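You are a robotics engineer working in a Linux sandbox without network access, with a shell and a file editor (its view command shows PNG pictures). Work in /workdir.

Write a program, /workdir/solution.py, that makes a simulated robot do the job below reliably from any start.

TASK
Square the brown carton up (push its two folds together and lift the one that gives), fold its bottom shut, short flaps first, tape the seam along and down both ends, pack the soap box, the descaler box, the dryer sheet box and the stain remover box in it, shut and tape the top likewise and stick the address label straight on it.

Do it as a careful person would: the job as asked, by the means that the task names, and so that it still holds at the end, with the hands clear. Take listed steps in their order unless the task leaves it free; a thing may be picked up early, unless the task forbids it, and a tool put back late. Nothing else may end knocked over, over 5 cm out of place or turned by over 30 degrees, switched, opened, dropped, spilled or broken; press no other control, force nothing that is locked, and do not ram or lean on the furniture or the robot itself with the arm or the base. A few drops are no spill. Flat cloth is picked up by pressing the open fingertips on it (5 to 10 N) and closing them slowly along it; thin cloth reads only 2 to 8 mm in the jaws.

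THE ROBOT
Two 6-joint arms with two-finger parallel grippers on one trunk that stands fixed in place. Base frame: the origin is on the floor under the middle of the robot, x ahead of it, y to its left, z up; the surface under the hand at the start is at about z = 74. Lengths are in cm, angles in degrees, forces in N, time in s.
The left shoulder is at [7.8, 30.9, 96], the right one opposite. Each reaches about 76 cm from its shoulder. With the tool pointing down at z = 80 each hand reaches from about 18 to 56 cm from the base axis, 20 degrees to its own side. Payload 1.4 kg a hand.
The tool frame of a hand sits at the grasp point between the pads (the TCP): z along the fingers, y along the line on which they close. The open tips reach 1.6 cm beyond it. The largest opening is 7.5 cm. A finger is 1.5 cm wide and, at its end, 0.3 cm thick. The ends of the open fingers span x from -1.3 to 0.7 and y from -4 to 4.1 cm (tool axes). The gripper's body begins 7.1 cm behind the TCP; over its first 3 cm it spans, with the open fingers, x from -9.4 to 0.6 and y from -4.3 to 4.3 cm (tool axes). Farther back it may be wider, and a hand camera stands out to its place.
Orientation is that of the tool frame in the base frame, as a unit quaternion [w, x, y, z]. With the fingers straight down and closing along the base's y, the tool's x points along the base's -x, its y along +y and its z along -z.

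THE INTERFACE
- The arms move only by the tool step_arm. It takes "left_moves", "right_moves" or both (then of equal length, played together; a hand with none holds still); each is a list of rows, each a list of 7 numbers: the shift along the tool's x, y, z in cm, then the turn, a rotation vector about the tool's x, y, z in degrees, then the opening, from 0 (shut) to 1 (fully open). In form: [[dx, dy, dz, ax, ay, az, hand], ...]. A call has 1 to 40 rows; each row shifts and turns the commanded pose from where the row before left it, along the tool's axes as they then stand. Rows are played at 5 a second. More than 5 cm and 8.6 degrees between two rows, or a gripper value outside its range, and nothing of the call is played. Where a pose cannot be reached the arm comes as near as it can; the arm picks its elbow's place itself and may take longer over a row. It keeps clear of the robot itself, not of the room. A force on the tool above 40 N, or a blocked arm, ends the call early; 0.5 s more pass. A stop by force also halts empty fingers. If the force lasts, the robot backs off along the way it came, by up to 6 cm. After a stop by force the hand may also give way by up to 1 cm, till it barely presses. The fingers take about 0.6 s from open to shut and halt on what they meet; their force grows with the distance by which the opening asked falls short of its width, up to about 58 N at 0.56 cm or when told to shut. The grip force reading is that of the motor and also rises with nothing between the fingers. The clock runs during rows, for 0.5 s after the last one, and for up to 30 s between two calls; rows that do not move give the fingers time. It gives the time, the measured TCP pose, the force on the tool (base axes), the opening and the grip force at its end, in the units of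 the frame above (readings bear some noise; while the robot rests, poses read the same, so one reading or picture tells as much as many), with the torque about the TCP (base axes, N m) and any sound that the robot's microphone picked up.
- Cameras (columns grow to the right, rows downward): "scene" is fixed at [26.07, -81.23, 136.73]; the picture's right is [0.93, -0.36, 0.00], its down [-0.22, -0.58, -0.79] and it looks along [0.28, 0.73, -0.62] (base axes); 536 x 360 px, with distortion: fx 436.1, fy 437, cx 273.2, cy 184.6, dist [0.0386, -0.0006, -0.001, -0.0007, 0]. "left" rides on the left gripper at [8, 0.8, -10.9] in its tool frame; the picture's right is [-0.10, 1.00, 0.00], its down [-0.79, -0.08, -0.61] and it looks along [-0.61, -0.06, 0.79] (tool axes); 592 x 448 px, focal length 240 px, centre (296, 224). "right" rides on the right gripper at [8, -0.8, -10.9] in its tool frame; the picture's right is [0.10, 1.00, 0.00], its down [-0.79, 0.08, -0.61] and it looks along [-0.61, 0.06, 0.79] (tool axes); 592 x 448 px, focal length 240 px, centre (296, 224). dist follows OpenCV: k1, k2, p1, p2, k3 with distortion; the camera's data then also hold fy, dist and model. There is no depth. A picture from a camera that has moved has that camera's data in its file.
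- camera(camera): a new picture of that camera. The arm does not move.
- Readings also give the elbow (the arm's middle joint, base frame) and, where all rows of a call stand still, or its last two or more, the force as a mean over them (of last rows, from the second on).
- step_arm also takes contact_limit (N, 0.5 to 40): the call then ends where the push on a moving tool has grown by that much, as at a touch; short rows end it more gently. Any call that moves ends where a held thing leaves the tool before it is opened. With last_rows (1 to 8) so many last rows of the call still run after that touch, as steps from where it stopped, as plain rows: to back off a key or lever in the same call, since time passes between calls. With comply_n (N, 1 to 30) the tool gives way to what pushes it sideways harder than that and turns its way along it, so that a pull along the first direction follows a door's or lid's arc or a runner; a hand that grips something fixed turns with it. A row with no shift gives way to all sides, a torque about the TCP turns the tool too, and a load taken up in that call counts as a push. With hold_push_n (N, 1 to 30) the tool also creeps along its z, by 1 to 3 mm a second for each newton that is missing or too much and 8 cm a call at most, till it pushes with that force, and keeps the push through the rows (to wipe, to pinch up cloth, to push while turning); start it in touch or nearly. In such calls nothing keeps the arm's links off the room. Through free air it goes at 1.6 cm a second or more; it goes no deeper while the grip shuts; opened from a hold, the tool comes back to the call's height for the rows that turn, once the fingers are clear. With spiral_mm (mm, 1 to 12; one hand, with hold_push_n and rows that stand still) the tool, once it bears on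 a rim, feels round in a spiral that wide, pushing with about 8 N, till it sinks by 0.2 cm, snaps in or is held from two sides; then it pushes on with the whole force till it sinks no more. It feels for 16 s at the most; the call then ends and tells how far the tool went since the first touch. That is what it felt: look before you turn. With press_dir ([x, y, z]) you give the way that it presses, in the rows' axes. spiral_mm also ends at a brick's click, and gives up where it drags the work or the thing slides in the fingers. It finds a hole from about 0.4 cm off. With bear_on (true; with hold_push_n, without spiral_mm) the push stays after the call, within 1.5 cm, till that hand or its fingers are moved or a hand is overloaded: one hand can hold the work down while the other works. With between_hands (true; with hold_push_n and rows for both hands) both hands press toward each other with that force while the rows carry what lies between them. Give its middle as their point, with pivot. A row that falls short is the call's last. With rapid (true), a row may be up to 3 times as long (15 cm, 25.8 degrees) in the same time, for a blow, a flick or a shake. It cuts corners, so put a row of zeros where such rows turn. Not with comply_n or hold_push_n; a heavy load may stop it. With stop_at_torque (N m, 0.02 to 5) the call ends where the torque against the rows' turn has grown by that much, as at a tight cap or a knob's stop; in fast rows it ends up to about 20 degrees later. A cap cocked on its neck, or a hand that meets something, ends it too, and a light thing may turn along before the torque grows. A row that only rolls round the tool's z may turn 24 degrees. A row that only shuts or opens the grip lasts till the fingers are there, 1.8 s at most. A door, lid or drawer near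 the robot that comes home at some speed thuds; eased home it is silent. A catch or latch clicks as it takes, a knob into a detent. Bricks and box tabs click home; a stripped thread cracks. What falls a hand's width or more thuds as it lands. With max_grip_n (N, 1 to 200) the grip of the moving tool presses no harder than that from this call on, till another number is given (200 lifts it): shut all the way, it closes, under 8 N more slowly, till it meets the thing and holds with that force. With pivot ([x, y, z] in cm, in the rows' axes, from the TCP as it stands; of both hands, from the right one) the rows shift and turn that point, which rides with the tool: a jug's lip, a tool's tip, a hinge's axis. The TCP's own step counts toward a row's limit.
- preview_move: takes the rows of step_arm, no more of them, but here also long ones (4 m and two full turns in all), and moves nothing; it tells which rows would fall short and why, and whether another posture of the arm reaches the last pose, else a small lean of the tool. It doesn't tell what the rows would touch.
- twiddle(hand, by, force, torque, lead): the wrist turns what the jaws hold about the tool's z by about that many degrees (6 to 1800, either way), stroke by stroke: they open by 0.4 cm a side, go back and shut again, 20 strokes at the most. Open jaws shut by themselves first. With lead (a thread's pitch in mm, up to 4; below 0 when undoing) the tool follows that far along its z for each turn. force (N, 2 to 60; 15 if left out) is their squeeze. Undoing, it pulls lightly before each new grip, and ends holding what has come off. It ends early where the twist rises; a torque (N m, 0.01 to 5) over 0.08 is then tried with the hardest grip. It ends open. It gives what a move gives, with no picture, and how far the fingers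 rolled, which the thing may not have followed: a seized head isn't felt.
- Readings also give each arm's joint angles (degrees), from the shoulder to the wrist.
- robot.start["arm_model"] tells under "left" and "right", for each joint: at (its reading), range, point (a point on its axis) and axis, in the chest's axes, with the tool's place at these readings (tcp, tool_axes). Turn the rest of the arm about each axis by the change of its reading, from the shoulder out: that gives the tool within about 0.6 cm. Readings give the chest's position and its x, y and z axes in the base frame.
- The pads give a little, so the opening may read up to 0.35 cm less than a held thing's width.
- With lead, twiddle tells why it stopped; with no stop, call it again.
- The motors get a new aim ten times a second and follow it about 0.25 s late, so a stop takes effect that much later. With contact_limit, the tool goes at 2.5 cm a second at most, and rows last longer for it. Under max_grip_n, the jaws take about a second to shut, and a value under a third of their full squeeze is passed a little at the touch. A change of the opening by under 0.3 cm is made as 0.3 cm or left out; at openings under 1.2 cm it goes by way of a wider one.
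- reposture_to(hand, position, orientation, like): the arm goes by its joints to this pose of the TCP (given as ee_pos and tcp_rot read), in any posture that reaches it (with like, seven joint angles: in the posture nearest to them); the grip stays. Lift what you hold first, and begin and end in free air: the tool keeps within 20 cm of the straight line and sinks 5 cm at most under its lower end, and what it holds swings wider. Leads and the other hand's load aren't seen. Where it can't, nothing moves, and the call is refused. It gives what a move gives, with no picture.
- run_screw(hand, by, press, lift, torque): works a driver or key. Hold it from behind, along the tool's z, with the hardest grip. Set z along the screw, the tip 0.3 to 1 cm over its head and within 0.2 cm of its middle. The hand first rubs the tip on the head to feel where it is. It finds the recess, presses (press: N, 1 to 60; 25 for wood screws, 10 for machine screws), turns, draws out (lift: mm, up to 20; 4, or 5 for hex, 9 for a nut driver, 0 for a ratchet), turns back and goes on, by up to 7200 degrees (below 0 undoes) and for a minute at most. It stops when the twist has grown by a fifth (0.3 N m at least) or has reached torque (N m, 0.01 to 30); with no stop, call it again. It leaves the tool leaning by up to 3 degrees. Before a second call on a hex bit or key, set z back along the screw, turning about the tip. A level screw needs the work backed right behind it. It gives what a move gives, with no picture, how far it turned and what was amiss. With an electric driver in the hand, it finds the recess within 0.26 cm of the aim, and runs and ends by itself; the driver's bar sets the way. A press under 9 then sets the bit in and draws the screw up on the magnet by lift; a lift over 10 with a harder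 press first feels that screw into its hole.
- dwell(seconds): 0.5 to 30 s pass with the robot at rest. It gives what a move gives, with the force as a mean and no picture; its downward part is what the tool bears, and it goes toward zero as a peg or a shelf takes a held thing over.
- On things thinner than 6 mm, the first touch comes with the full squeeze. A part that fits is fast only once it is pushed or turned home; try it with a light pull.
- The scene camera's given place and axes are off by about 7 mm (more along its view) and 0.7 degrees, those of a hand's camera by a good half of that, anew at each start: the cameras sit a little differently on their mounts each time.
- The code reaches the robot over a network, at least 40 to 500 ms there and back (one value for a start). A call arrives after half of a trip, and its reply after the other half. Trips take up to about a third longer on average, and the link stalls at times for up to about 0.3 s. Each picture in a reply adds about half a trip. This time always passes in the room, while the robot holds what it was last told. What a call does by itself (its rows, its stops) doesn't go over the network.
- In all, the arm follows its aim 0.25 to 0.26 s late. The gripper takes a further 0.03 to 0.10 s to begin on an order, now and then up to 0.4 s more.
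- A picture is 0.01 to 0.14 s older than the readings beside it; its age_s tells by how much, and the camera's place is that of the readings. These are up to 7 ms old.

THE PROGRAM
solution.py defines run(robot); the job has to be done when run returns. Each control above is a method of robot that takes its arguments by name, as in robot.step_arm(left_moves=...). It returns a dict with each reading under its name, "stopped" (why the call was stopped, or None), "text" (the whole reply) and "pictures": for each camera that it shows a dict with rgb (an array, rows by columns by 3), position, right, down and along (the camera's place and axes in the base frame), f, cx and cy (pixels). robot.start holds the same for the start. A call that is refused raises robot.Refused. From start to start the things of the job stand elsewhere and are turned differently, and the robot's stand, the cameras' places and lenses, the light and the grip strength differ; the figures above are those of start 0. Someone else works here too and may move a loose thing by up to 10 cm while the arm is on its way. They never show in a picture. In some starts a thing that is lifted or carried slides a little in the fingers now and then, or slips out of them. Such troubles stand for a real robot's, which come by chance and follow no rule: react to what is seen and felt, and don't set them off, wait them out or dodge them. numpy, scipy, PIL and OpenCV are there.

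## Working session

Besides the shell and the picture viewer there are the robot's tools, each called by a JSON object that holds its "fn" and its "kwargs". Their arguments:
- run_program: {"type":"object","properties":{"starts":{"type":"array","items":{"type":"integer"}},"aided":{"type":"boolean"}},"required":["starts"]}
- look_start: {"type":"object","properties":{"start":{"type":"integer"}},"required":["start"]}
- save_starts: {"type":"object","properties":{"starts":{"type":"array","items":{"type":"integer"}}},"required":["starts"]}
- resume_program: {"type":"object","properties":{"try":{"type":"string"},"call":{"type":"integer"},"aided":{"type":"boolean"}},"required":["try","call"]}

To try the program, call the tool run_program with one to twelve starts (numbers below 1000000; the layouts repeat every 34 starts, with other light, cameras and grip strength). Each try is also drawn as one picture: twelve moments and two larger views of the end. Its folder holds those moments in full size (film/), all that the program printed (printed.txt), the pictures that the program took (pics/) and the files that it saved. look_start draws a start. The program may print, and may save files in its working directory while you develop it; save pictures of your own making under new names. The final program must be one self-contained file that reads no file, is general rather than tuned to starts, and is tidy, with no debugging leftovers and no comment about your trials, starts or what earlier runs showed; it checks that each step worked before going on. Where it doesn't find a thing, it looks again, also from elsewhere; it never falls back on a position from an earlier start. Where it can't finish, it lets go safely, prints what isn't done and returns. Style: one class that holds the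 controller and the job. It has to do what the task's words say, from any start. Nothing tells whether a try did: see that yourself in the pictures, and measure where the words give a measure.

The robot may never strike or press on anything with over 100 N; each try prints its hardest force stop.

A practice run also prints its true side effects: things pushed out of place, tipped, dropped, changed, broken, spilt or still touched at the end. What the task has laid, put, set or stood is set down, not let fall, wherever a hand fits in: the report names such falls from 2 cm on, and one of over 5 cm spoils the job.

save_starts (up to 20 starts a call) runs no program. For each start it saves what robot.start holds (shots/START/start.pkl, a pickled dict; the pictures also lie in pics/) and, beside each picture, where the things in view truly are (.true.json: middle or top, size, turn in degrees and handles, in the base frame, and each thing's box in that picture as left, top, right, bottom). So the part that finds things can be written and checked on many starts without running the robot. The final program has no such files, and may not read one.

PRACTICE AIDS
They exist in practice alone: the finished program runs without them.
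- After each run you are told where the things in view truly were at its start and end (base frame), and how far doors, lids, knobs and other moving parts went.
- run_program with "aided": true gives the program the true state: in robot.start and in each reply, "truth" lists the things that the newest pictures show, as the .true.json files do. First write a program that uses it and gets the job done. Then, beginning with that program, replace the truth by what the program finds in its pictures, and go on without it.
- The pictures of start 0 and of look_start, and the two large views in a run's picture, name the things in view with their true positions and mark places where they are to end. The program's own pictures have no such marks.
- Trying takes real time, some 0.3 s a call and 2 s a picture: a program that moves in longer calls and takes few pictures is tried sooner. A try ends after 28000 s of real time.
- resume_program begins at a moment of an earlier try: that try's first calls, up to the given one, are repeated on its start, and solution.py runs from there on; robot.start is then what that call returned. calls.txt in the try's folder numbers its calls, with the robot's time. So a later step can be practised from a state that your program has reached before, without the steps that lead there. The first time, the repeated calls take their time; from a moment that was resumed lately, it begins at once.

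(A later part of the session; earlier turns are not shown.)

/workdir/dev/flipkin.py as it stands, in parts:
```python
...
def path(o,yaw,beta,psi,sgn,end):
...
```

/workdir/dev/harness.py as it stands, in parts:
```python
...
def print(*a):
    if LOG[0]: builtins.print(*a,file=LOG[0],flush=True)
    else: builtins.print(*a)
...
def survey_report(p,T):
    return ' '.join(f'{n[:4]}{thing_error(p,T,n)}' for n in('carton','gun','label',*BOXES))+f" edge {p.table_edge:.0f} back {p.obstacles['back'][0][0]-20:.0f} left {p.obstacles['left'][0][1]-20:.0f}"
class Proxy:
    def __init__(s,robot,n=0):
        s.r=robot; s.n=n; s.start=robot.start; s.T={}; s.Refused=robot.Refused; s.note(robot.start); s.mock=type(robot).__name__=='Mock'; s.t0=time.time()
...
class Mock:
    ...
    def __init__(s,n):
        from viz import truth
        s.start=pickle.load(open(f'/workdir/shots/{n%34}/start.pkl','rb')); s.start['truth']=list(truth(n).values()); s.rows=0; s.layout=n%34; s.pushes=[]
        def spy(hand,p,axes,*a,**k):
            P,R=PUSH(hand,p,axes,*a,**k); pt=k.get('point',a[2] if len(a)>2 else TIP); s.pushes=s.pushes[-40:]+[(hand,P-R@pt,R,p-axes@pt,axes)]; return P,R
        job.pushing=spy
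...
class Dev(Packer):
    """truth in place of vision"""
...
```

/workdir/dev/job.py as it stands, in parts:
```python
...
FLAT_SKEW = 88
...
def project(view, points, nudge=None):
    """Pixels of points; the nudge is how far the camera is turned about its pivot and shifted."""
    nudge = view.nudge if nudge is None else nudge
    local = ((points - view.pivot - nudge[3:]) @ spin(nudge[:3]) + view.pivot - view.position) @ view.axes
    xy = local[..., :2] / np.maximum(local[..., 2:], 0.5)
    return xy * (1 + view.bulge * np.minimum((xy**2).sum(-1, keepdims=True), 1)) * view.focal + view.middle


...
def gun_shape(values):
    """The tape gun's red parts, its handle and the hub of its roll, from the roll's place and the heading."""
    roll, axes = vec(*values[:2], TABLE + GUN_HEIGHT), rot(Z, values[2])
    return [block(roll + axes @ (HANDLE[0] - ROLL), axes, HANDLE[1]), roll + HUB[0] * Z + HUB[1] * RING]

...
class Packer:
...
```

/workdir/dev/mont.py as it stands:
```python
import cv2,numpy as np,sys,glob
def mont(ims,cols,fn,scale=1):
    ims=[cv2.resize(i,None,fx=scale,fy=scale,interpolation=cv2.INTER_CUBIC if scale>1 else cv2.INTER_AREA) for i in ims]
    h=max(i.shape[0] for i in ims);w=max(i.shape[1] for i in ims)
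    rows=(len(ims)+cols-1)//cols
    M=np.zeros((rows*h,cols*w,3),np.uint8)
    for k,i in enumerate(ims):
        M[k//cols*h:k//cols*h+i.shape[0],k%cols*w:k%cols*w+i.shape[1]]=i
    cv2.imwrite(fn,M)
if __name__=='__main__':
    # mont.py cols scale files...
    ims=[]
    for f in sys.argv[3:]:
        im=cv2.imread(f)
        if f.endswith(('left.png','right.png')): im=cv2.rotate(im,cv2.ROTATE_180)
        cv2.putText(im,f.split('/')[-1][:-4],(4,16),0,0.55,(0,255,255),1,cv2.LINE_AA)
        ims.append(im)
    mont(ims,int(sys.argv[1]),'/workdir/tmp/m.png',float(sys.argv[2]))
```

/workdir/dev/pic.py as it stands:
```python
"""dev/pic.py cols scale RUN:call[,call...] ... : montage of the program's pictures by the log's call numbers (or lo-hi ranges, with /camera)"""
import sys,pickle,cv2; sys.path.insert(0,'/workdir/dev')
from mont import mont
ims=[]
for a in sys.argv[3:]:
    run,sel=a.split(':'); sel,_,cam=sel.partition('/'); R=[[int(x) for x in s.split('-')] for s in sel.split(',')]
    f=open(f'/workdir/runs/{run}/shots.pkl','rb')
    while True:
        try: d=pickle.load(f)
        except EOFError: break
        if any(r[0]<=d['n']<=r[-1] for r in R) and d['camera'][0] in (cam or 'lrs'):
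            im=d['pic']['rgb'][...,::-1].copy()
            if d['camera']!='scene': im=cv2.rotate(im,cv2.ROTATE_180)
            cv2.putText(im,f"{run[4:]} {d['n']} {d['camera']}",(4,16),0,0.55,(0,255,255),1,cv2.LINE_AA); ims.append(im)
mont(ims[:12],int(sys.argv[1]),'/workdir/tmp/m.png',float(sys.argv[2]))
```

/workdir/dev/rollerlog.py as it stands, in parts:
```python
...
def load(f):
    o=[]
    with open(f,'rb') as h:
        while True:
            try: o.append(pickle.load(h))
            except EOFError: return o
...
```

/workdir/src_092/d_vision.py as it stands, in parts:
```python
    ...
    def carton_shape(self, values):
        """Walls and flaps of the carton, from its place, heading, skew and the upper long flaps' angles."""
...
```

```bash
cd /workdir && grep -E 'spot|cart\[|slid|chose|saw folds' runs/095_start389/log.txt | sed 's/  */ /g' | cut -c1-200 | head -14; sed -n '/^#49 /,/^#63 /p' runs/095_start389/log.txt | sed 's/  */ /g' | cut -c1-190; python dev/pic.py 3 0.9 095_start389:58-60,76-78
```

```text
 cart[-1.5 -1.9 0. ] gun[ 2.2 -0.9 -2. ] labe[-0.4 -0. -0.3] soap[ 0.2 -0.6 -12.5] desc[-0.6 1. 0.3] drye[-1.2 0. -0.8] stai[-1.3 0. 0.6] edge 19 back 63 left 36
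 spot [ 41. -21.] gun [ 51.1 -52.2 4. ] flat [ 41.3 -25.8 74.6] 112 offsets [-1.1 -1.6 1. -3. -1.5 -0.6 -0.4 2.1 -1.5 5.7 1.3 -0.2]
 chose plan_grasp take_box left cost 5.1 base [4.76]
#47 travel:618/slide_flat_carton:1091/square_up:1041 L[ 35.4 -11.9 80.2] e0.3 F3 g0.03 C[ 42.9 -23.9 74.7] y112 uz-0 w0 sk88 
#48 travel:618/slide_flat_carton:1091/square_up:1041 R[ 47.1 -39.7 80.1] e0.2 F1 g0.00 C[ 42.9 -23.9 74.7] y112 uz-0 w0 sk88 
#49 slide_flat_carton:1098/square_up:1041 L[ 42.8 -10.5 75. ] e3.7 F6 g0.03 R[ 40.4 -41.3 74.8] e3.4 F8 g0.00 C[ 43.7 -24.9 74.7] y87 uz-0 w-0 sk88 
#50 slide_flat_carton:1099/square_up:1041 L[ 42.7 -10.5 80.6] e0.5 F1 g0.03 R[ 40.2 -41.1 80.5] e0.4 F2 g0.00 C[ 43.7 -24.9 74.7] y86 uz-0 w0 sk88 
#51 travel:618/go_and_look:693/look_at_carton:829/slide_flat_car L[ 34.8 -4.9 100.9] e0.1 F1 g7.50 C[ 43.7 -24.9 74.7] y86 uz-0 w0 sk88 
#52 travel:618/go_and_look:693/look_at_carton:829/slide_flat_car R[ 29.5 -36.6 101.2] e0.2 F1 g7.50 C[ 43.7 -24.9 74.7] y86 uz-0 w1 sk88 
 slid True [ 41.3 -25.8 112.5] -> [ 42.1 -25.4 85.1] cost now 0.0 [ 43.7 -24.9 86.3]
 saw folds True [-1.9 -0.9 -1.6] q0.89 offsets [-2.6 0.3 -0.5 -2.4 -2.4 -1.2 -0.5 0.8 -0.3 5.5 1.1 0. ]
 saw folds True [-2. -0.9 -1.6] q0.78 offsets [-2.6 0.2 -0.5 -2.4 -2.3 -1.3 -0.7 0.6 0. 5.5 1. -0. ]
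#92 travel:618/slide_flat_carton:1091/square_up:1041 L[ 40.2 -13.5 79.9] e0.5 F1 g0.00 C[ 42.8 -28.4 74.7] y94 uz-0 w-0 sk88 
#93 travel:618/slide_flat_carton:1091/square_up:1041 R[ 41.8 -44. 80.3] e0.3 F3 g0.00 C[ 42.8 -28.4 74.7] y94 uz-0 w-0 sk88 
#49 slide_flat_carton:1098/square_up:1041 L[ 42.8 -10.5 75. ] e3.7 F6 g0.03 R[ 40.4 -41.3 74.8] e3.4 F8 g0.00 C[ 43.7 -24.9 74.7] y87 uz-0 w-0 sk88 
#50 slide_flat_carton:1099/square_up:1041 L[ 42.7 -10.5 80.6] e0.5 F1 g0.03 R[ 40.2 -41.1 80.5] e0.4 F2 g0.00 C[ 43.7 -24.9 74.7] y86 uz-0 w0 sk88 
#51 travel:618/go_and_look:693/look_at_carton:829/slide_flat_car L[ 34.8 -4.9 100.9] e0.1 F1 g7.50 C[ 43.7 -24.9 74.7] y86 uz-0 w0 sk88 
#52 travel:618/go_and_look:693/look_at_carton:829/slide_flat_car R[ 29.5 -36.6 101.2] e0.2 F1 g7.50 C[ 43.7 -24.9 74.7] y86 uz-0 w1 sk88 
 slid True [ 41.3 -25.8 112.5] -> [ 42.1 -25.4 85.1] cost now 0.0 [ 43.7 -24.9 86.3]
#56 travel:618/open_tube:1124/square_up:1044 R[ 40.2 -45.7 79.8] e0.3 F2 g1.50 C[ 43.7 -24.9 74.7] y86 uz-0 w-0 sk88 
#57 travel:618/open_tube:1125/square_up:1044 L[43.9 -5.8 80.2] e0.3 F5 g1.00 C[ 43.7 -24.9 74.7] y86 uz-0 w-0 sk88 
 saw folds True [-1.9 -0.9 -1.6] q0.89 offsets [-2.6 0.3 -0.5 -2.4 -2.4 -1.2 -0.5 0.8 -0.3 5.5 1.1 0. ]
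#61 open_tube:1133/square_up:1044 L[43.5 -6.1 74. ] e3.0 F6 g0.00 R[ 40.2 -45.6 76.9] e4.3 F14 g1.43 C[ 43.7 -24.9 74.6] y86 uz1 w0 sk88 
 table left -0.14 lag 2.62
 table right 2.44 lag 4.11
#62 open_tube:1137/square_up:1044 L[ 42.7 -10.3 74.4] e1.4 F4 g0.00 R[ 39.6 -39.6 75.8] e1.1 F4 g1.48 C[ 43.5 -27.2 74.7] y88 uz1 w-0 sk88 
 span 28.6 rise 0.28
#63 leave_folds:1181/open_tube:1159/square_up:1044 L[42.7 -9.4 81.9] e0.5 F1 g0.00 R[ 39.4 -40.2 83.5] e0.5 F1 g1.50 C[ 43.5 -27.2 74.7] y88 uz1 w-0 sk88 
```

View /workdir/tmp/m.png

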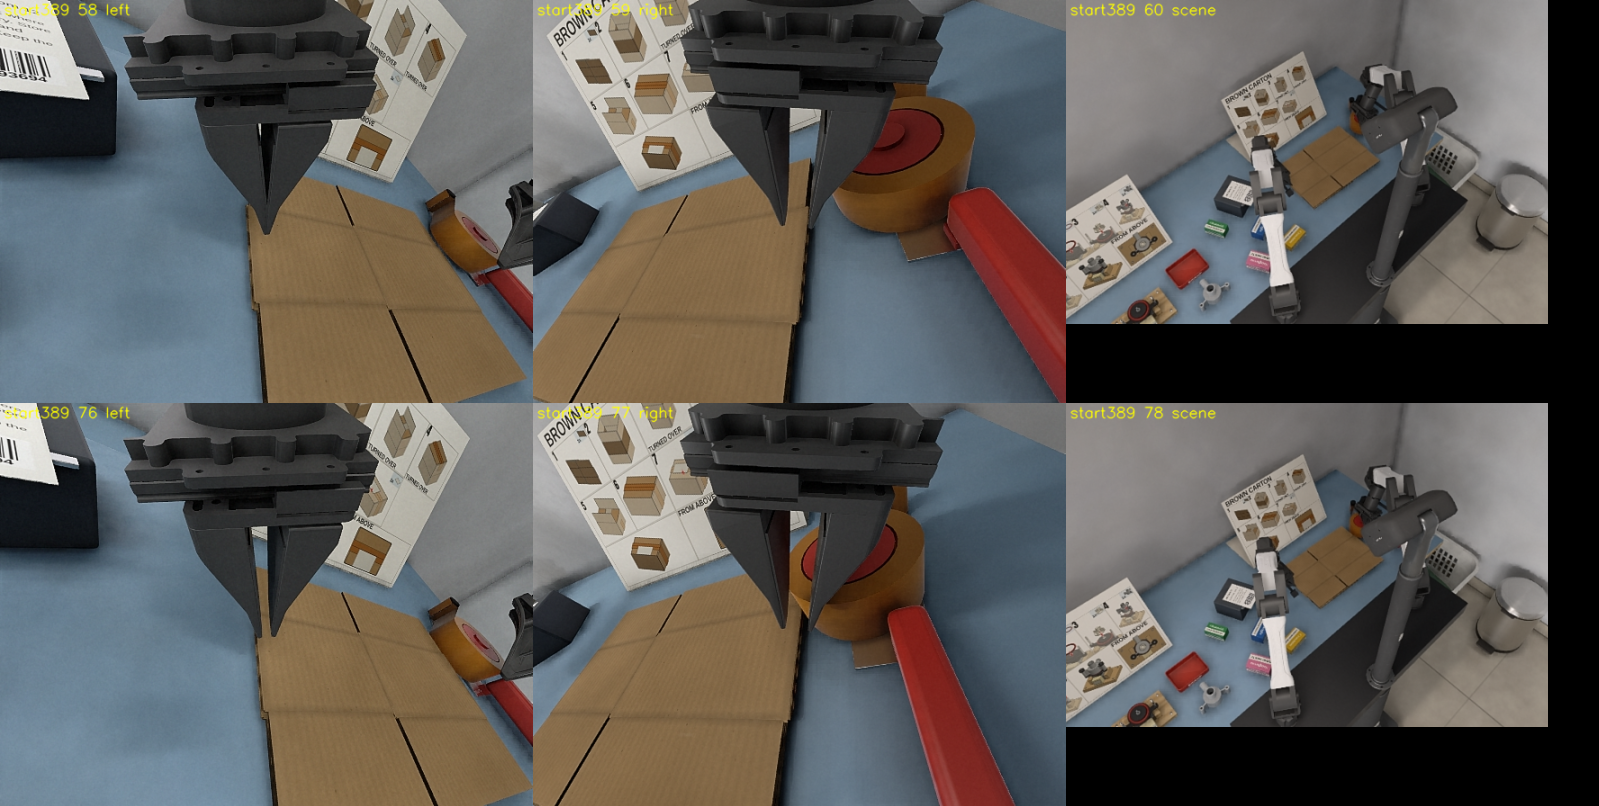

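```bash
cd /workdir && cat src/b_vision.py; cat dev/replay.py; grep -h 'cart\[' runs/09[25]_start*/log.txt | sed 's/  */ /g' | cut -c1-100
```

```text
# Colours as (hue, its spread, least saturation) of the logarithms of red and of blue over green.
COLOURS = {'carton': (-55, 19, 0.25), 'tape': (-58, 16, 0.75), 'gun': (-8, 17, 0.5), 'table': (145, 30, 0.12),
           'soap box': (-84, 11, 0.35), 'descaler box': (143, 25, 0.42),
           'dryer sheet box': (30, 20, 0.22), 'stain remover box': (-152, 25, 0.25)}
COMPANIONS = {'label': 'feeder', 'gun': 'tape'}  # the colour that goes with a thing's own
DISC = cv2.getStructuringElement(cv2.MORPH_ELLIPSE, (5, 5))
TABLE_TINT = vec(-0.16, 0.11)
CORNERS = vec(*[(x, y, z) for x in (-1, 1) for y in (-1, 1) for z in (-1, 1)])
RING = np.column_stack([cos(np.arange(0, 360, 24)), sin(np.arange(0, 360, 24)), np.zeros(15)])
FINGER = vec((0.6, 0, 1.6), (-1, 0, 1.6), (-1, 0.3, 1.6), (0.6, 0, -7.1), (0.6, 3, -5.8), (0.6, 3, -7.1), (-9, 0, -6.3))
PALM = vec(-4.4, 0, -10) + CORNERS * vec(5, 4.6, 3.3)


def ramp(value, middle, width):
    return np.clip((value - middle) / width + 0.5, 0, 1)


def project(view, points, nudge=None):
    """Pixels of points; the nudge is how far the camera is turned about its pivot and shifted."""
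    nudge = view.nudge if nudge is None else nudge
    local = ((points - view.pivot - nudge[3:]) @ spin(nudge[:3]) + view.pivot - view.position) @ view.axes
    xy = local[..., :2] / np.maximum(local[..., 2:], 0.5)
    return xy * (1 + view.bulge * np.minimum((xy**2).sum(-1, keepdims=True), 1)) * view.focal + view.middle


def sample(image, pixels):
    """The image's values at these pixels, zero outside of it."""
    flat = np.clip(pixels, -9, 2000).reshape(-1, 1, 2).astype(np.float32)
    parts = [cv2.remap(image, flat[i:i + 30000], None, cv2.INTER_LINEAR) for i in range(0, len(flat), 30000)]
    return np.concatenate(parts or [np.zeros(0)]).reshape(pixels.shape[:-1])


def cover(view, solids):
    """Mask of what these convex solids hide."""
    mask = np.zeros(view.light.shape, np.float32)
    for solid in solids:
        hull = cv2.convexHull(project(view, solid).astype(np.float32))
        cv2.fillConvexPoly(mask, np.round(hull * 8).astype(np.int32), 1, shift=3)
    return mask


def share(view, colour):
    """How much each pixel has of this colour."""
    if colour == 'label':
        return ramp(view.light - view.level, 0.1, 0.3) * (1 - ramp(view.saturation, 0.15, 0.06))
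    if colour == 'feeder':
        return 1 - ramp(view.light - view.level, -0.6, 0.3)
    hue, spread, least = COLOURS[colour]
    return ramp(view.saturation, least, 0.35 * least) * (1 - ramp(np.abs(wrap(view.hue - hue)), spread, 8))


def in_sight(view, colour):
    """Where in the picture neither the robot nor the carton hides things of this colour."""
    return view.open if colour == 'carton' else view.open * view.past_carton


def evidence(view, colour):
    """Picture that is 1 on things of this colour, -1 on others and 0 where it cannot be told."""
    if colour not in view.evidence:
        own, coloured = share(view, colour), ramp(view.saturation, 0.27, 0.1)
        other = np.maximum(coloured, share(view, 'table'))
        if colour not in BOXES:
            other = np.maximum(other, ramp(view.light, 4.4, 0.2))
        if colour == 'table':
            own = own * (1 - share(view, 'descaler box')) * (1 - share(view, 'feeder'))
        telling = (own - other * (1 - own)) * ramp(view.light, 2.6, 0.3) if colour in COLOURS else 2 * own - 1
        if colour in BOXES:  # they have white bands and lettering
            telling = (telling + 0.7 * (1 - other) * (1 - own) * ramp(view.light - view.level, -1, 0.3)).astype(np.float32)
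            telling = cv2.morphologyEx(cv2.morphologyEx(telling, cv2.MORPH_CLOSE, DISC), cv2.MORPH_OPEN, DISC)
        view.evidence[colour] = (telling * in_sight(view, colour)).astype(np.float32)
    return view.evidence[colour]


def outline(view, solids, spacing=5):
    """Points on the silhouette of convex solids, as weights of their corners, and its outward normals."""
    corners = np.vstack(solids)
    pixels, ahead = project(view, corners), (corners - view.position) @ view.axes[:, 2] > 2
    weights, normals, first = [np.zeros((0, len(corners)))], [np.zeros((0, 2))], 0
    for solid in solids:
        hull = first + cv2.convexHull(pixels[first:first + len(solid)].astype(np.float32), returnPoints=False)[:, 0]
        first += len(solid)
        for a, b in zip(hull, np.roll(hull, -1)):
            edge = pixels[b] - pixels[a]
            if ahead[a] and ahead[b] and norm(edge) > 2:
                count = int(np.clip(norm(edge) / spacing, 1, 30))
                t = (np.arange(count) + 0.5) / count
                weights.append(np.zeros((count, len(corners))))
                weights[-1][:, a], weights[-1][:, b] = 1 - t, t
                normals.append(np.tile(vec(edge[1], -edge[0]) / norm(edge), (count, 1)))
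    weights, normals = np.vstack(weights), np.vstack(normals)
    outside = sample(cover(view, solids), project(view, weights @ corners) + 2.5 * normals) < 0.5
    return weights[outside], normals[outside]


def match_edges(view, colour, solids, reach):
    """For points of the silhouette that are in sight: weights, normals, where the edge was found and how plain it is."""
    weights, normals = outline(view, solids)
    pixels, steps = project(view, weights @ np.vstack(solids)), np.arange(-reach - 3, reach + 3.1, 0.5)
    profiles = sample(evidence(view, colour), pixels[:, None] + normals[:, None] * steps[:, None])
    windows, taper = np.lib.stride_tricks.sliding_window_view(profiles, 13, axis=1), vec(1, 2, 3, 3, 3, 2) / 14
    inside, outside = windows[..., :6] @ taper, -windows[..., :6:-1] @ taper
    plain = np.minimum(inside, outside)
    best = (inside + outside + plain - 0.2 * np.abs(steps[6:-6]) / reach).argmax(1)
    seen = np.abs(profiles[:, 2 * reach - 1:2 * reach + 14]).mean(1) > 0.45
    plain = plain[np.arange(len(best)), best]
    keep = seen | (plain > 0.3)
    return weights[keep], normals[keep], (pixels + normals * steps[6 + best, None])[keep], plain[keep]


def search(view, colour, solids, shifts):
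    """How well the solids, moved by each of the shifts, explain the picture."""
    weights, normals = outline(view, solids, 8)
    if len(weights) < 6:
        return np.zeros(len(shifts))
    points, picture = weights @ np.vstack(solids), cv2.blur(evidence(view, colour), (3, 3))
    pixels = project(view, points + shifts[:, None])
    margin = np.clip(0.9 * view.focal[0] / norm(points.mean(0) - view.position), 2.5, 7) * normals
    inside, outside = sample(picture, pixels - margin), sample(picture, pixels + margin)
    return (inside - 0.7 * outside * np.maximum(inside, 0.3)).mean(1) / 1.7


def locate(views, errors, colour, shape, guesses, leeway, radius):
    """Fit a shape to its outline in several pictures, each of whose cameras may be a little off.

    shape(values) gives convex solids; the first two values are its place, which is sought within the
    radius round each guess. The result has the values, the cameras' nudges and the share of the outline found.
    """
    links, play = np.vstack([view.links for view in views]), np.concatenate([view.play for view in views])
    nudges, spread = links @ errors.mean, links @ errors.spread @ links.T + np.diag(play**2)
    steps = np.linspace(-radius, radius, 2 * min(radius, 8) + 1)
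    shifts = vec(*[(x, y, 0) for x in steps for y in steps])
    near, best = [], None
    for view, nudge, variance in zip(views, nudges.reshape(-1, 6), np.diag(spread).reshape(-1, 6)):
        view.nudge = nudge
        sway = np.radians(np.sqrt(variance[:3].max())) * norm(vec(*guesses[0][:2], TABLE) - view.pivot)
        near.append(norm(shifts[:, None] - shifts) < min(1 + 3 * sway, 7))
    for guess in guesses:
        scores = vec(*[search(view, colour, shape(guess), shifts) for view in views]) - 0.004 * norm(shifts)
        total = sum(np.where(close, np.maximum(score, 0), 0).max(1) + 0.2 * score for score, close in zip(scores, near))
        if best is None or total.max() > best[0]:
            best = (total.max(), guess, total.argmax(), scores)
    _, start, index, scores = best
    own = [np.where(close[index], score, -9).argmax() if score[close[index]].max() > 0.15 else index for score, close in zip(scores, near)]
    count, fitted = len(start), [SimpleNamespace(**vars(view)) for view in views]
    state = prior = np.r_[start[:2] + shifts[index, :2], start[2:], nudges]
    firmness = block_diag(np.diag(1 / vec(*leeway)**2), np.linalg.inv(spread))
    for turn, reach in enumerate((7, 7, 5, 3, 3, 2)):
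        solids = shape(state[:count])
        matches = [match_edges(view, colour, [solid + (shifts[i] - shifts[index]) * (turn == 0) for solid in solids], reach)
                   for view, i in zip(fitted, own)]

        def misfit(values, corners=np.vstack(solids)):
            return np.concatenate([((project(view, weights @ corners, nudge) - found) * normals).sum(1) for view, nudge,
                                   (weights, normals, found, _) in zip(views, values[count:].reshape(-1, 6), matches)])

        trust = np.concatenate([ramp(plain, 0.35, 0.3) / (1 + len(plain) / 25) for *_, plain in matches])
        misses, probes = misfit(state), state + 0.01 * np.eye(len(state))
        slopes = (np.column_stack([misfit(probe, np.vstack(shape(probe[:count]))) for probe in probes[:count]]
                                  + [misfit(probe) for probe in probes[count:]]) - misses[:, None]) / 0.01
        step = 0 * state
        for scale in ((30, 8, 3) if turn == 0 else (reach, reach / 2, reach / 2)):
            weighted = slopes.T * trust / (1 + ((misses + slopes @ step) / scale)**2)
            normal = weighted @ slopes + firmness
            step = np.linalg.solve(normal, firmness @ (prior - state) - weighted @ misses)
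        state = state + step
        for view, nudge in zip(fitted, state[count:].reshape(-1, 6)):
            view.nudge = nudge
    plain, covariance = np.concatenate([plain for *_, plain in matches]), np.linalg.inv(normal)
    return SimpleNamespace(values=state[:count], doubt=np.sqrt(np.diag(covariance))[:count], views=fitted,
                           lesson=(links, play, state[count:], covariance[count:, count:]),
                           found=((plain > 0.25) & (np.abs(misses + slopes @ step) < 1.8)).sum() / (len(plain) + 5))


def block(centre, axes, half):
    return centre + (CORNERS * half) @ axes.T


def lying(size, height=TABLE):
    """Shape of a block on the table, from its place and heading."""
    return lambda values: [block(vec(*values[:2], height + size[2] / 2), rot(Z, values[2]), size / 2)]


def label_shape(values):
    return lying(LABEL, TABLE + LABEL_HEIGHT)(values)


def gun_shape(values):
    """The tape gun's red parts, its handle and the hub of its roll, from the roll's place and the heading."""
    roll, axes = vec(*values[:2], TABLE + GUN_HEIGHT), rot(Z, values[2])
    return [block(roll + axes @ (HANDLE[0] - ROLL), axes, HANDLE[1]), roll + HUB[0] * Z + HUB[1] * RING]
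"""replay(RUN, n): a Dev whose cameras give the pictures of that run from call n on"""
import sys; sys.path.insert(0,'/workdir/dev')
from harness import *
from rollerlog import load
def replay(run,n):
    shots=[s for s in load(f'/workdir/runs/{run}/shots.pkl') if s['n']>=n]
    p=Dev.__new__(Dev); p.__dict__.update(shots[0]['state']); p.reading=shots[0]['reading']
    class R:
        mock=False; T=shots[0]['T']; n=shots[0]['n']
        def camera(s,camera):
            d=shots.pop(0); assert d['camera']==camera,(d['camera'],d['n']); s.T=d['T']; s.n=d['n']; return {'pictures':{camera:d['pic']}}
    p.robot=R(); return p
 cart[-0.5 0. -0. ] gun[-0.1 -0.4 0.2] labe[-0.5 -0.2 -0.1] soap[-0.1 -0.1 -0.8] desc[-0.1 -0.3 -0.5
 cart[-0. 0.2 0.3] gun[0.4 0.2 0.5] labe[-0.1 -0. -0.2] soap[ 0.2 0. -0.3] desc[ 0.1 -0. 5.4] drye[ 
 cart[-0.5 -0.1 -0.6] gun[nan nan nan] labe[-0.4 -0.3 -1. ] soap[-0.7 -0.3 0.5] desc[-0.2 -0.2 -1.3]
 cart[ 0.2 0.1 -0.2] gun[ 0.4 -0.4 0.1] labe[ 0.4 -0.4 -0. ] soap[ 0.4 -0.6 -0.2] desc[ 0.6 -0.5 -0.
 cart[ 0.5 -0.2 -0.4] gun[ 0.4 -0.3 0.1] labe[ 0.5 -0.1 -0.3] soap[0.5 0. 0.2] desc[0.6 0. 0.1] drye
 cart[-0.3 0.2 -0.1] gun[nan nan nan] labe[-0.6 0.5 0.7] soap[-0.6 0.4 0.4] desc[-0.2 0.8 1.2] drye[
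 cart[-0.7 -0.6 -0.9] gun[-1.3 -0.7 0.1] labe[-0.6 -1.1 -1.2] soap[-0.6 -0.5 -0.6] desc[-0.6 -1.2 1.
 cart[-1.1 -0.5 -0.1] gun[-0.8 -0.2 0.8] labe[-1.4 -0.5 0.2] soap[-1.4 -0.5 0.1] desc[-1.7 -0.5 0.4]
 cart[-0. -0. -0.2] gun[-0. -0.1 0.6] labe[-0.1 -0.1 -0.2] soap[ 0.2 -0.2 -0.4] desc[ 0.3 0.3 -1.1] 
 cart[0.8 0.2 0.3] gun[1.6 0.7 2. ] labe[0.1 0.4 0.9] soap[0.2 0.2 1. ] desc[0.3 0.4 2.5] drye[-0. -
 cart[-0. 0.4 -0.4] gun[0.2 0.6 0.5] labe[-0.4 0.4 -0. ] soap[-0.4 0.3 -0.2] desc[0.2 0.6 0.5] drye[
 cart[-0. 0.1 -0.6] gun[0.2 0.4 0.4] labe[-0.4 0. 0.2] soap[-0.5 0.1 -0.3] desc[-0.3 0. -1.6] drye[-
 cart[ 0.3 0.1 -0.3] gun[ 0.4 -0.5 0.1] labe[ 0.4 -0.4 0. ] soap[ 0.4 -0.6 -0.4] desc[ 0.6 -0.5 -0.3
 cart[-0.2 0.1 -0.3] gun[0.2 0.5 0.6] labe[-0.5 0. 0.5] soap[-0.6 0.1 -0.3] desc[-0.3 0. -1.5] drye[
 cart[-1.2 0. -0.2] gun[nan nan nan] labe[-1.4 -0. 0.2] soap[-1.4 0.2 0.4] desc[-1.2 0.1 -1. ] drye[
 cart[-0.8 -0.3 -0.5] gun[-0.9 -0. 1.3] labe[-0.9 -0.3 -0.9] soap[-1. -0.2 -0.1] desc[-0.5 -0.2 -0.4
 cart[-0.1 -0.8 -0.4] gun[ 0.6 -1.3 -54.6] labe[-0.1 -0.8 -0.1] soap[-0.4 -0.6 1. ] desc[ 0. -0.4 3.
 cart[-0.5 -0.1 0.3] gun[-0.3 0. 1.7] labe[-1. 0.1 0.5] soap[-1.1 -0. 1.3] desc[-0.8 0.2 1.7] drye[-
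 cart[-1.5 -1.9 0. ] gun[ 2.2 -0.9 -2. ] labe[-0.4 -0. -0.3] soap[ 0.2 -0.6 -12.5] desc[-0.6 1. 0.3]
 cart[ 0.1 -0.1 0.1] gun[ 0.4 -0.3 0.1] labe[ 0. -0.2 0.1] soap[ 0.2 -0.3 0.9] desc[ 0.3 -0.2 0.2] d
 cart[-0.8 -0.3 -0.3] gun[nan nan nan] labe[-0.7 -0.4 0.1] soap[-0.7 -0.6 -1.2] desc[-0.7 -0.4 0.6] 
 cart[ 0.1 -0.3 0.2] gun[0.5 0.1 0.9] labe[-0.2 -0.3 0.3] soap[ 0.1 -0.3 1. ] desc[ 0.2 -0.2 0.8] dr
```

```bash
cd /workdir && export OMP_NUM_THREADS=1 OPENBLAS_NUM_THREADS=1 && sed -n 150,200p src/d_vision.py && cat > tmp/sv1.py <<'E'
import sys; sys.path.insert(0,'/workdir/dev')
from harness import *
from rollerlog import load
from mont import mont
def survey(run,draw=None):
    shots=list(load(f'/workdir/runs/{run}/shots.pkl'))[:18]
    start=pickle.load(open(f'/workdir/runs/{run}/start.pkl','rb'))
    class R:
        mock=False; Refused=Exception
        def camera(s,camera):
            d=shots.pop(0); assert d['camera']==camera; p.reading=d['reading']; s.T=d['T']; s.n=d['n']; return {'pictures':{camera:d['pic']}}
    r=R(); r.start=start; p=Dev.__new__(Dev); Packer.__init__(p,r); p.travel=lambda *a,**k:None; p.free_hands=lambda *a:None
    fits=[]; tr=p.trust
    def trust(fit,least):
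        fits.append(fit); ok=tr(fit,least); print('  fit',fit.values,'q%.2f'%fit.found,'doubt',fit.doubt,p.errors.mean[:18]); return ok
    p.trust=trust; Packer.survey(p); print(run,survey_report(p,r.T))
    return p,fits,r
if __name__=='__main__':
    p,fits,r=survey(sys.argv[1]); ims=[]
    for i,v in enumerate(fits[0].views):
        d=list(load(f'/workdir/runs/{sys.argv[1]}/shots.pkl'))[i]; im=d['pic']['rgb'][...,::-1].copy()
        for f,solids in((fits[0],p.carton_shape((*fits[0].values,FLAT_SKEW,0,0))),(fits[1],gun_shape(fits[1].values))):
            for s in solids: cv2.polylines(im,[cv2.convexHull(project(f.views[i],s).astype(np.int32))],True,(0,255,0),1)
        if d['camera']!='scene': im=cv2.rotate(im,cv2.ROTATE_180)
        ims.append(im)
    mont(ims,3,'/workdir/tmp/m.png',1.0)
E
python tmp/sv1.py 095_start389
```

```text
        xs, ys, bare = GRID[:, 0, 0], GRID[0, :, 1], self.bare_table(first + views)
        strange = ~bare & (np.max([sample(view.open * (1 - cover(view, things)), project(view, GRID)) for view in views], 0) > 0.9)
        middle = np.abs(ys + 15) < 42
        self.table_edge = xs[(bare[:, middle].mean(1) > 0.35).argmax()]
        back = min(xs[(xs > self.table_edge + 30) & (strange[:, middle].sum(1) > 18)], default=xs[-1])
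        left = min(ys[(ys > 20) & (strange[(xs > self.table_edge + 3) & (xs < back - 4)].sum(0) > 2)], default=ys[-1])
        self.obstacles['back'] = (vec(back + 20, 0, TABLE), np.eye(3), vec(20, 100, 27))
        self.obstacles['left'] = (vec(self.table_edge + 30, left + 20, TABLE), np.eye(3), vec(30, 20, 7))
        self.gun_home = self.gun
        self.choose_spot()

    def carton_shape(self, values):
        """Walls and flaps of the carton, from its place, heading, skew and the upper long flaps' angles."""
        x, y, yaw, skew, far, near = values
        across, plates = rot(Z, -skew) @ Y, []
        long, short = CREASES
        walls = [(X * long, across, short, SHORT_HINGE), (-X * long, -across, short, SHORT_HINGE),
                 (-across * short, X, long, HALF_HIGH), (across * short, -X, long, HALF_HIGH)]
        for (middle, along, half, hinge), upper, lower in zip(walls, (*self.upper[:2], far, near), self.lower):
            inward = vec(-along[1], along[0], 0)
            plates.append(block(middle - inward * CARD / 2, np.column_stack([along, inward, Z]), vec(half, CARD / 2, hinge)))
            for end, angle in ((1, upper), (-1, lower)):
                ray, inner = (inward * sin(a) + end * Z * cos(a) for a in (angle, angle + 90))
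                plates.append(block(middle + end * Z * hinge + (ray * FLAP - inner * CARD) / 2,
                                    np.column_stack([along, inner, ray]), vec(half - 0.25, CARD / 2, FLAP / 2)))
        centre, axes = self.carton_pose(x, y, yaw, skew)
        return [centre + plate @ axes.T for plate in plates]

    def carton_pose(self, x, y, yaw, skew):
        """Centre and axes of the carton, resting on the table the way it does."""
        if self.axes[2, 2] < 0.5:
            height = CARD + CREASES[1] * cos(skew)
        else:
            height = HALF_HIGH + (CARD if self.lower == SHUT else FLAP)
        return vec(x, y, TABLE + height), rot(Z, yaw - heading(self.axes[:, 0])) @ self.axes

    def take_carton_pose(self, x, y, yaw, skew):
        self.set_carton(*self.carton_pose(x, y, yaw, skew), skew)

    def fit_carton(self, views, radius, skews=(0,), flaps=None):
        yaw = heading(self.axes[:, 0])
        guesses = [vec(*self.centre[:2], yaw + turn, self.skew + skew, *angles)
                   for turn in ((0, -12, 12, -24, 24) if radius > 5 else (0,)) for skew in skews for angles in flaps or [self.upper[2:]]]
        loose = 12 if 10 < self.upper[2] < 80 or flaps else 3
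        skew = 0.1 if self.skew == FLAT_SKEW else 2 if max(self.upper + self.lower) > 60 else 10
        return locate(views, self.errors, 'carton', self.carton_shape, guesses, (4, 4, 10, skew, loose, loose), radius)

    def look_at_carton(self, hands=(LEFT, RIGHT), attempt=0):
        for hand in hands:
            self.go_and_look(hand, attempt)
        return self.look('scene', *hands)
  fit [ 41.3 -25.8 112.5] q0.64 doubt [0.4 0.4 0.5] [0. 0. 0. 0. 0. 0. 0. 0. 0. 0. 0. 0. 0. 0. 0. 0. 0. 0.]
  fit [ 48.6 -53.5   8. ] q0.50 doubt [0.7 0.8 1.4] [0. 0. 0. 0. 0. 0. 0. 0. 0. 0. 0. 0. 0. 0. 0. 0. 0. 0.]
  fit [ 51.1 -52.2   4. ] q0.52 doubt [1.3 1.2 2. ] [0. 0. 0. 0. 0. 0. 0. 0. 0. 0. 0. 0. 0. 0. 0. 0. 0. 0.]
  fit [52.2 11.5 25.7] q0.73 doubt [0.5 0.6 1.1] [-0.9 -1.4  0.5 -2.9 -1.8 -0.3  0.6  1.2 -1.5  2.8  1.1 -0.2 -0.3 -0.2 -0.  -0.1  0.1 -0. ]
  fit [28.2  7.4 86.5] q0.48 doubt [0.5 0.7 4.1] [-0.9 -1.4  0.5 -2.9 -1.8 -0.3  0.6  1.2 -1.5  2.8  1.1 -0.2 -0.3 -0.2 -0.  -0.1  0.1 -0. ]
  fit [ 38.4  14.5 116.3] q0.92 doubt [0.4 0.4 1.1] [-0.6 -1.3  0.3 -2.3 -2.  -0.6 -0.3  2.2 -2.8  6.   1.4 -0.4 -0.5 -0.4  0.1 -0.2  0.1 -0. ]
  fit [35.8  0.8 93.2] q0.93 doubt [0.4 0.4 0.8] [-1.  -1.5  0.9 -2.9 -1.5 -0.5 -0.3  2.2 -1.5  5.5  1.4 -0.  -0.5 -0.1  0.3 -0.1  0.2  0. ]
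  fit [ 53.2  -1.3 100.6] q0.90 doubt [0.4 0.4 1.3] [-1.1 -1.6  1.  -3.  -1.5 -0.6 -0.4  2.1 -1.5  5.7  1.3 -0.2 -0.6 -0.   0.4 -0.1  0.2  0.1]
095_start389 cart[-1.5 -1.9  0. ] gun[ 2.2 -0.9 -2. ] labe[-0.4 -0.  -0.3] soap[  0.2  -0.6 -12.5] desc[-0.6  1.   0.3] drye[-1.2  0.  -0.8] stai[-1.3  0.   0.6] edge 19 back 63 left 36
```

View /workdir/tmp/m.png

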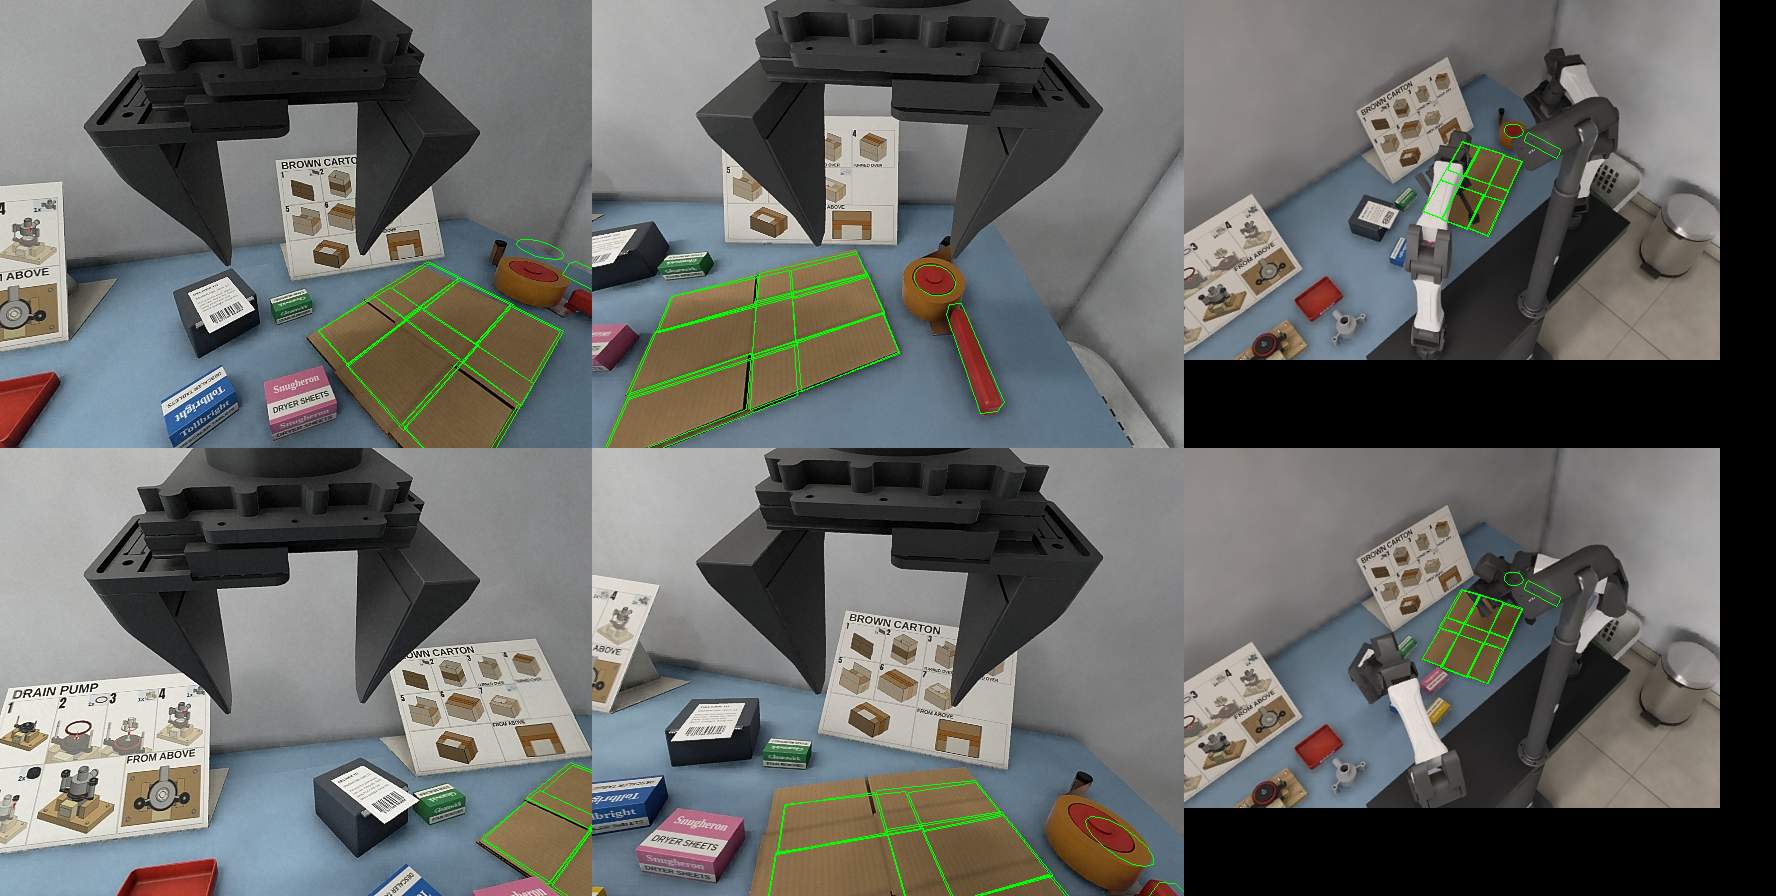

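```bash
cd /workdir && export OMP_NUM_THREADS=1 OPENBLAS_NUM_THREADS=1 && python tmp/sv1.py 095_start386 | cut -c1-150
```

```text
  fit [ 52.3 -29.8  89.6] q0.97 doubt [0.3 0.3 0.4] [ 2.2  1.3 -1.   2.2  2.2 -4.1 -0.3 -0.5 -0.4 -0.5  0.6  0.3  0.4  0.2  0.   0.1  0.   0.6]
  fit [ 61.5 -60.9 135.4] q0.61 doubt [ 0.6  0.6 10.7] [ 2.2  1.3 -1.   2.2  2.2 -4.1 -0.3 -0.5 -0.4 -0.5  0.6  0.3  0.4  0.2  0.   0.1  0.   0.6]
  fit [66.8  4.7 -0.1] q0.95 doubt [0.4 0.4 1. ] [ 2.3  1.2 -0.8  2.2  2.6 -4.1 -0.4 -0.3 -0.5 -0.4  0.5  0.2  0.4  0.1 -0.   0.1  0.1  0.6]
  fit [44.5 -4.1 -1. ] q0.85 doubt [0.3 0.3 0.9] [ 2.3  0.9  0.1  1.7  2.9 -4.3 -0.4 -0.3 -0.2 -0.7  0.3 -0.   0.4  0.  -0.3  0.1  0.1  0.6]
  fit [48.1 13.9  6.2] q0.78 doubt [0.4 0.3 1.1] [ 2.3  1.2 -0.7  2.2  2.8 -4.3 -0.5 -0.4 -0.2 -0.7  0.3 -0.   0.3  0.  -0.2  0.1  0.   0.5]
  fit [ 54.5   1.6 106.5] q0.90 doubt [0.3 0.3 1.1] [ 2.3  1.1 -0.3  2.1  2.9 -4.4 -0.5 -0.3 -0.2 -0.7  0.3 -0.1  0.3 -0.  -0.3  0.1  0.   0.6]
  fit [72.1 -8.8 11.7] q0.80 doubt [0.3 0.4 1.6] [ 2.3  1.1 -0.4  2.1  3.  -4.4 -0.5 -0.2 -0.2 -0.8  0.2 -0.1  0.3 -0.  -0.3  0.1  0.   0.6]
095_start386 cart[-0.1 -0.8 -0.4] gun[  0.6  -1.3 -54.6] labe[-0.1 -0.8 -0.1] soap[-0.4 -0.6  1. ] desc[ 0.  -0.4  3.2] drye[-0.3 -0.7  0.5] stai[-0.4
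```

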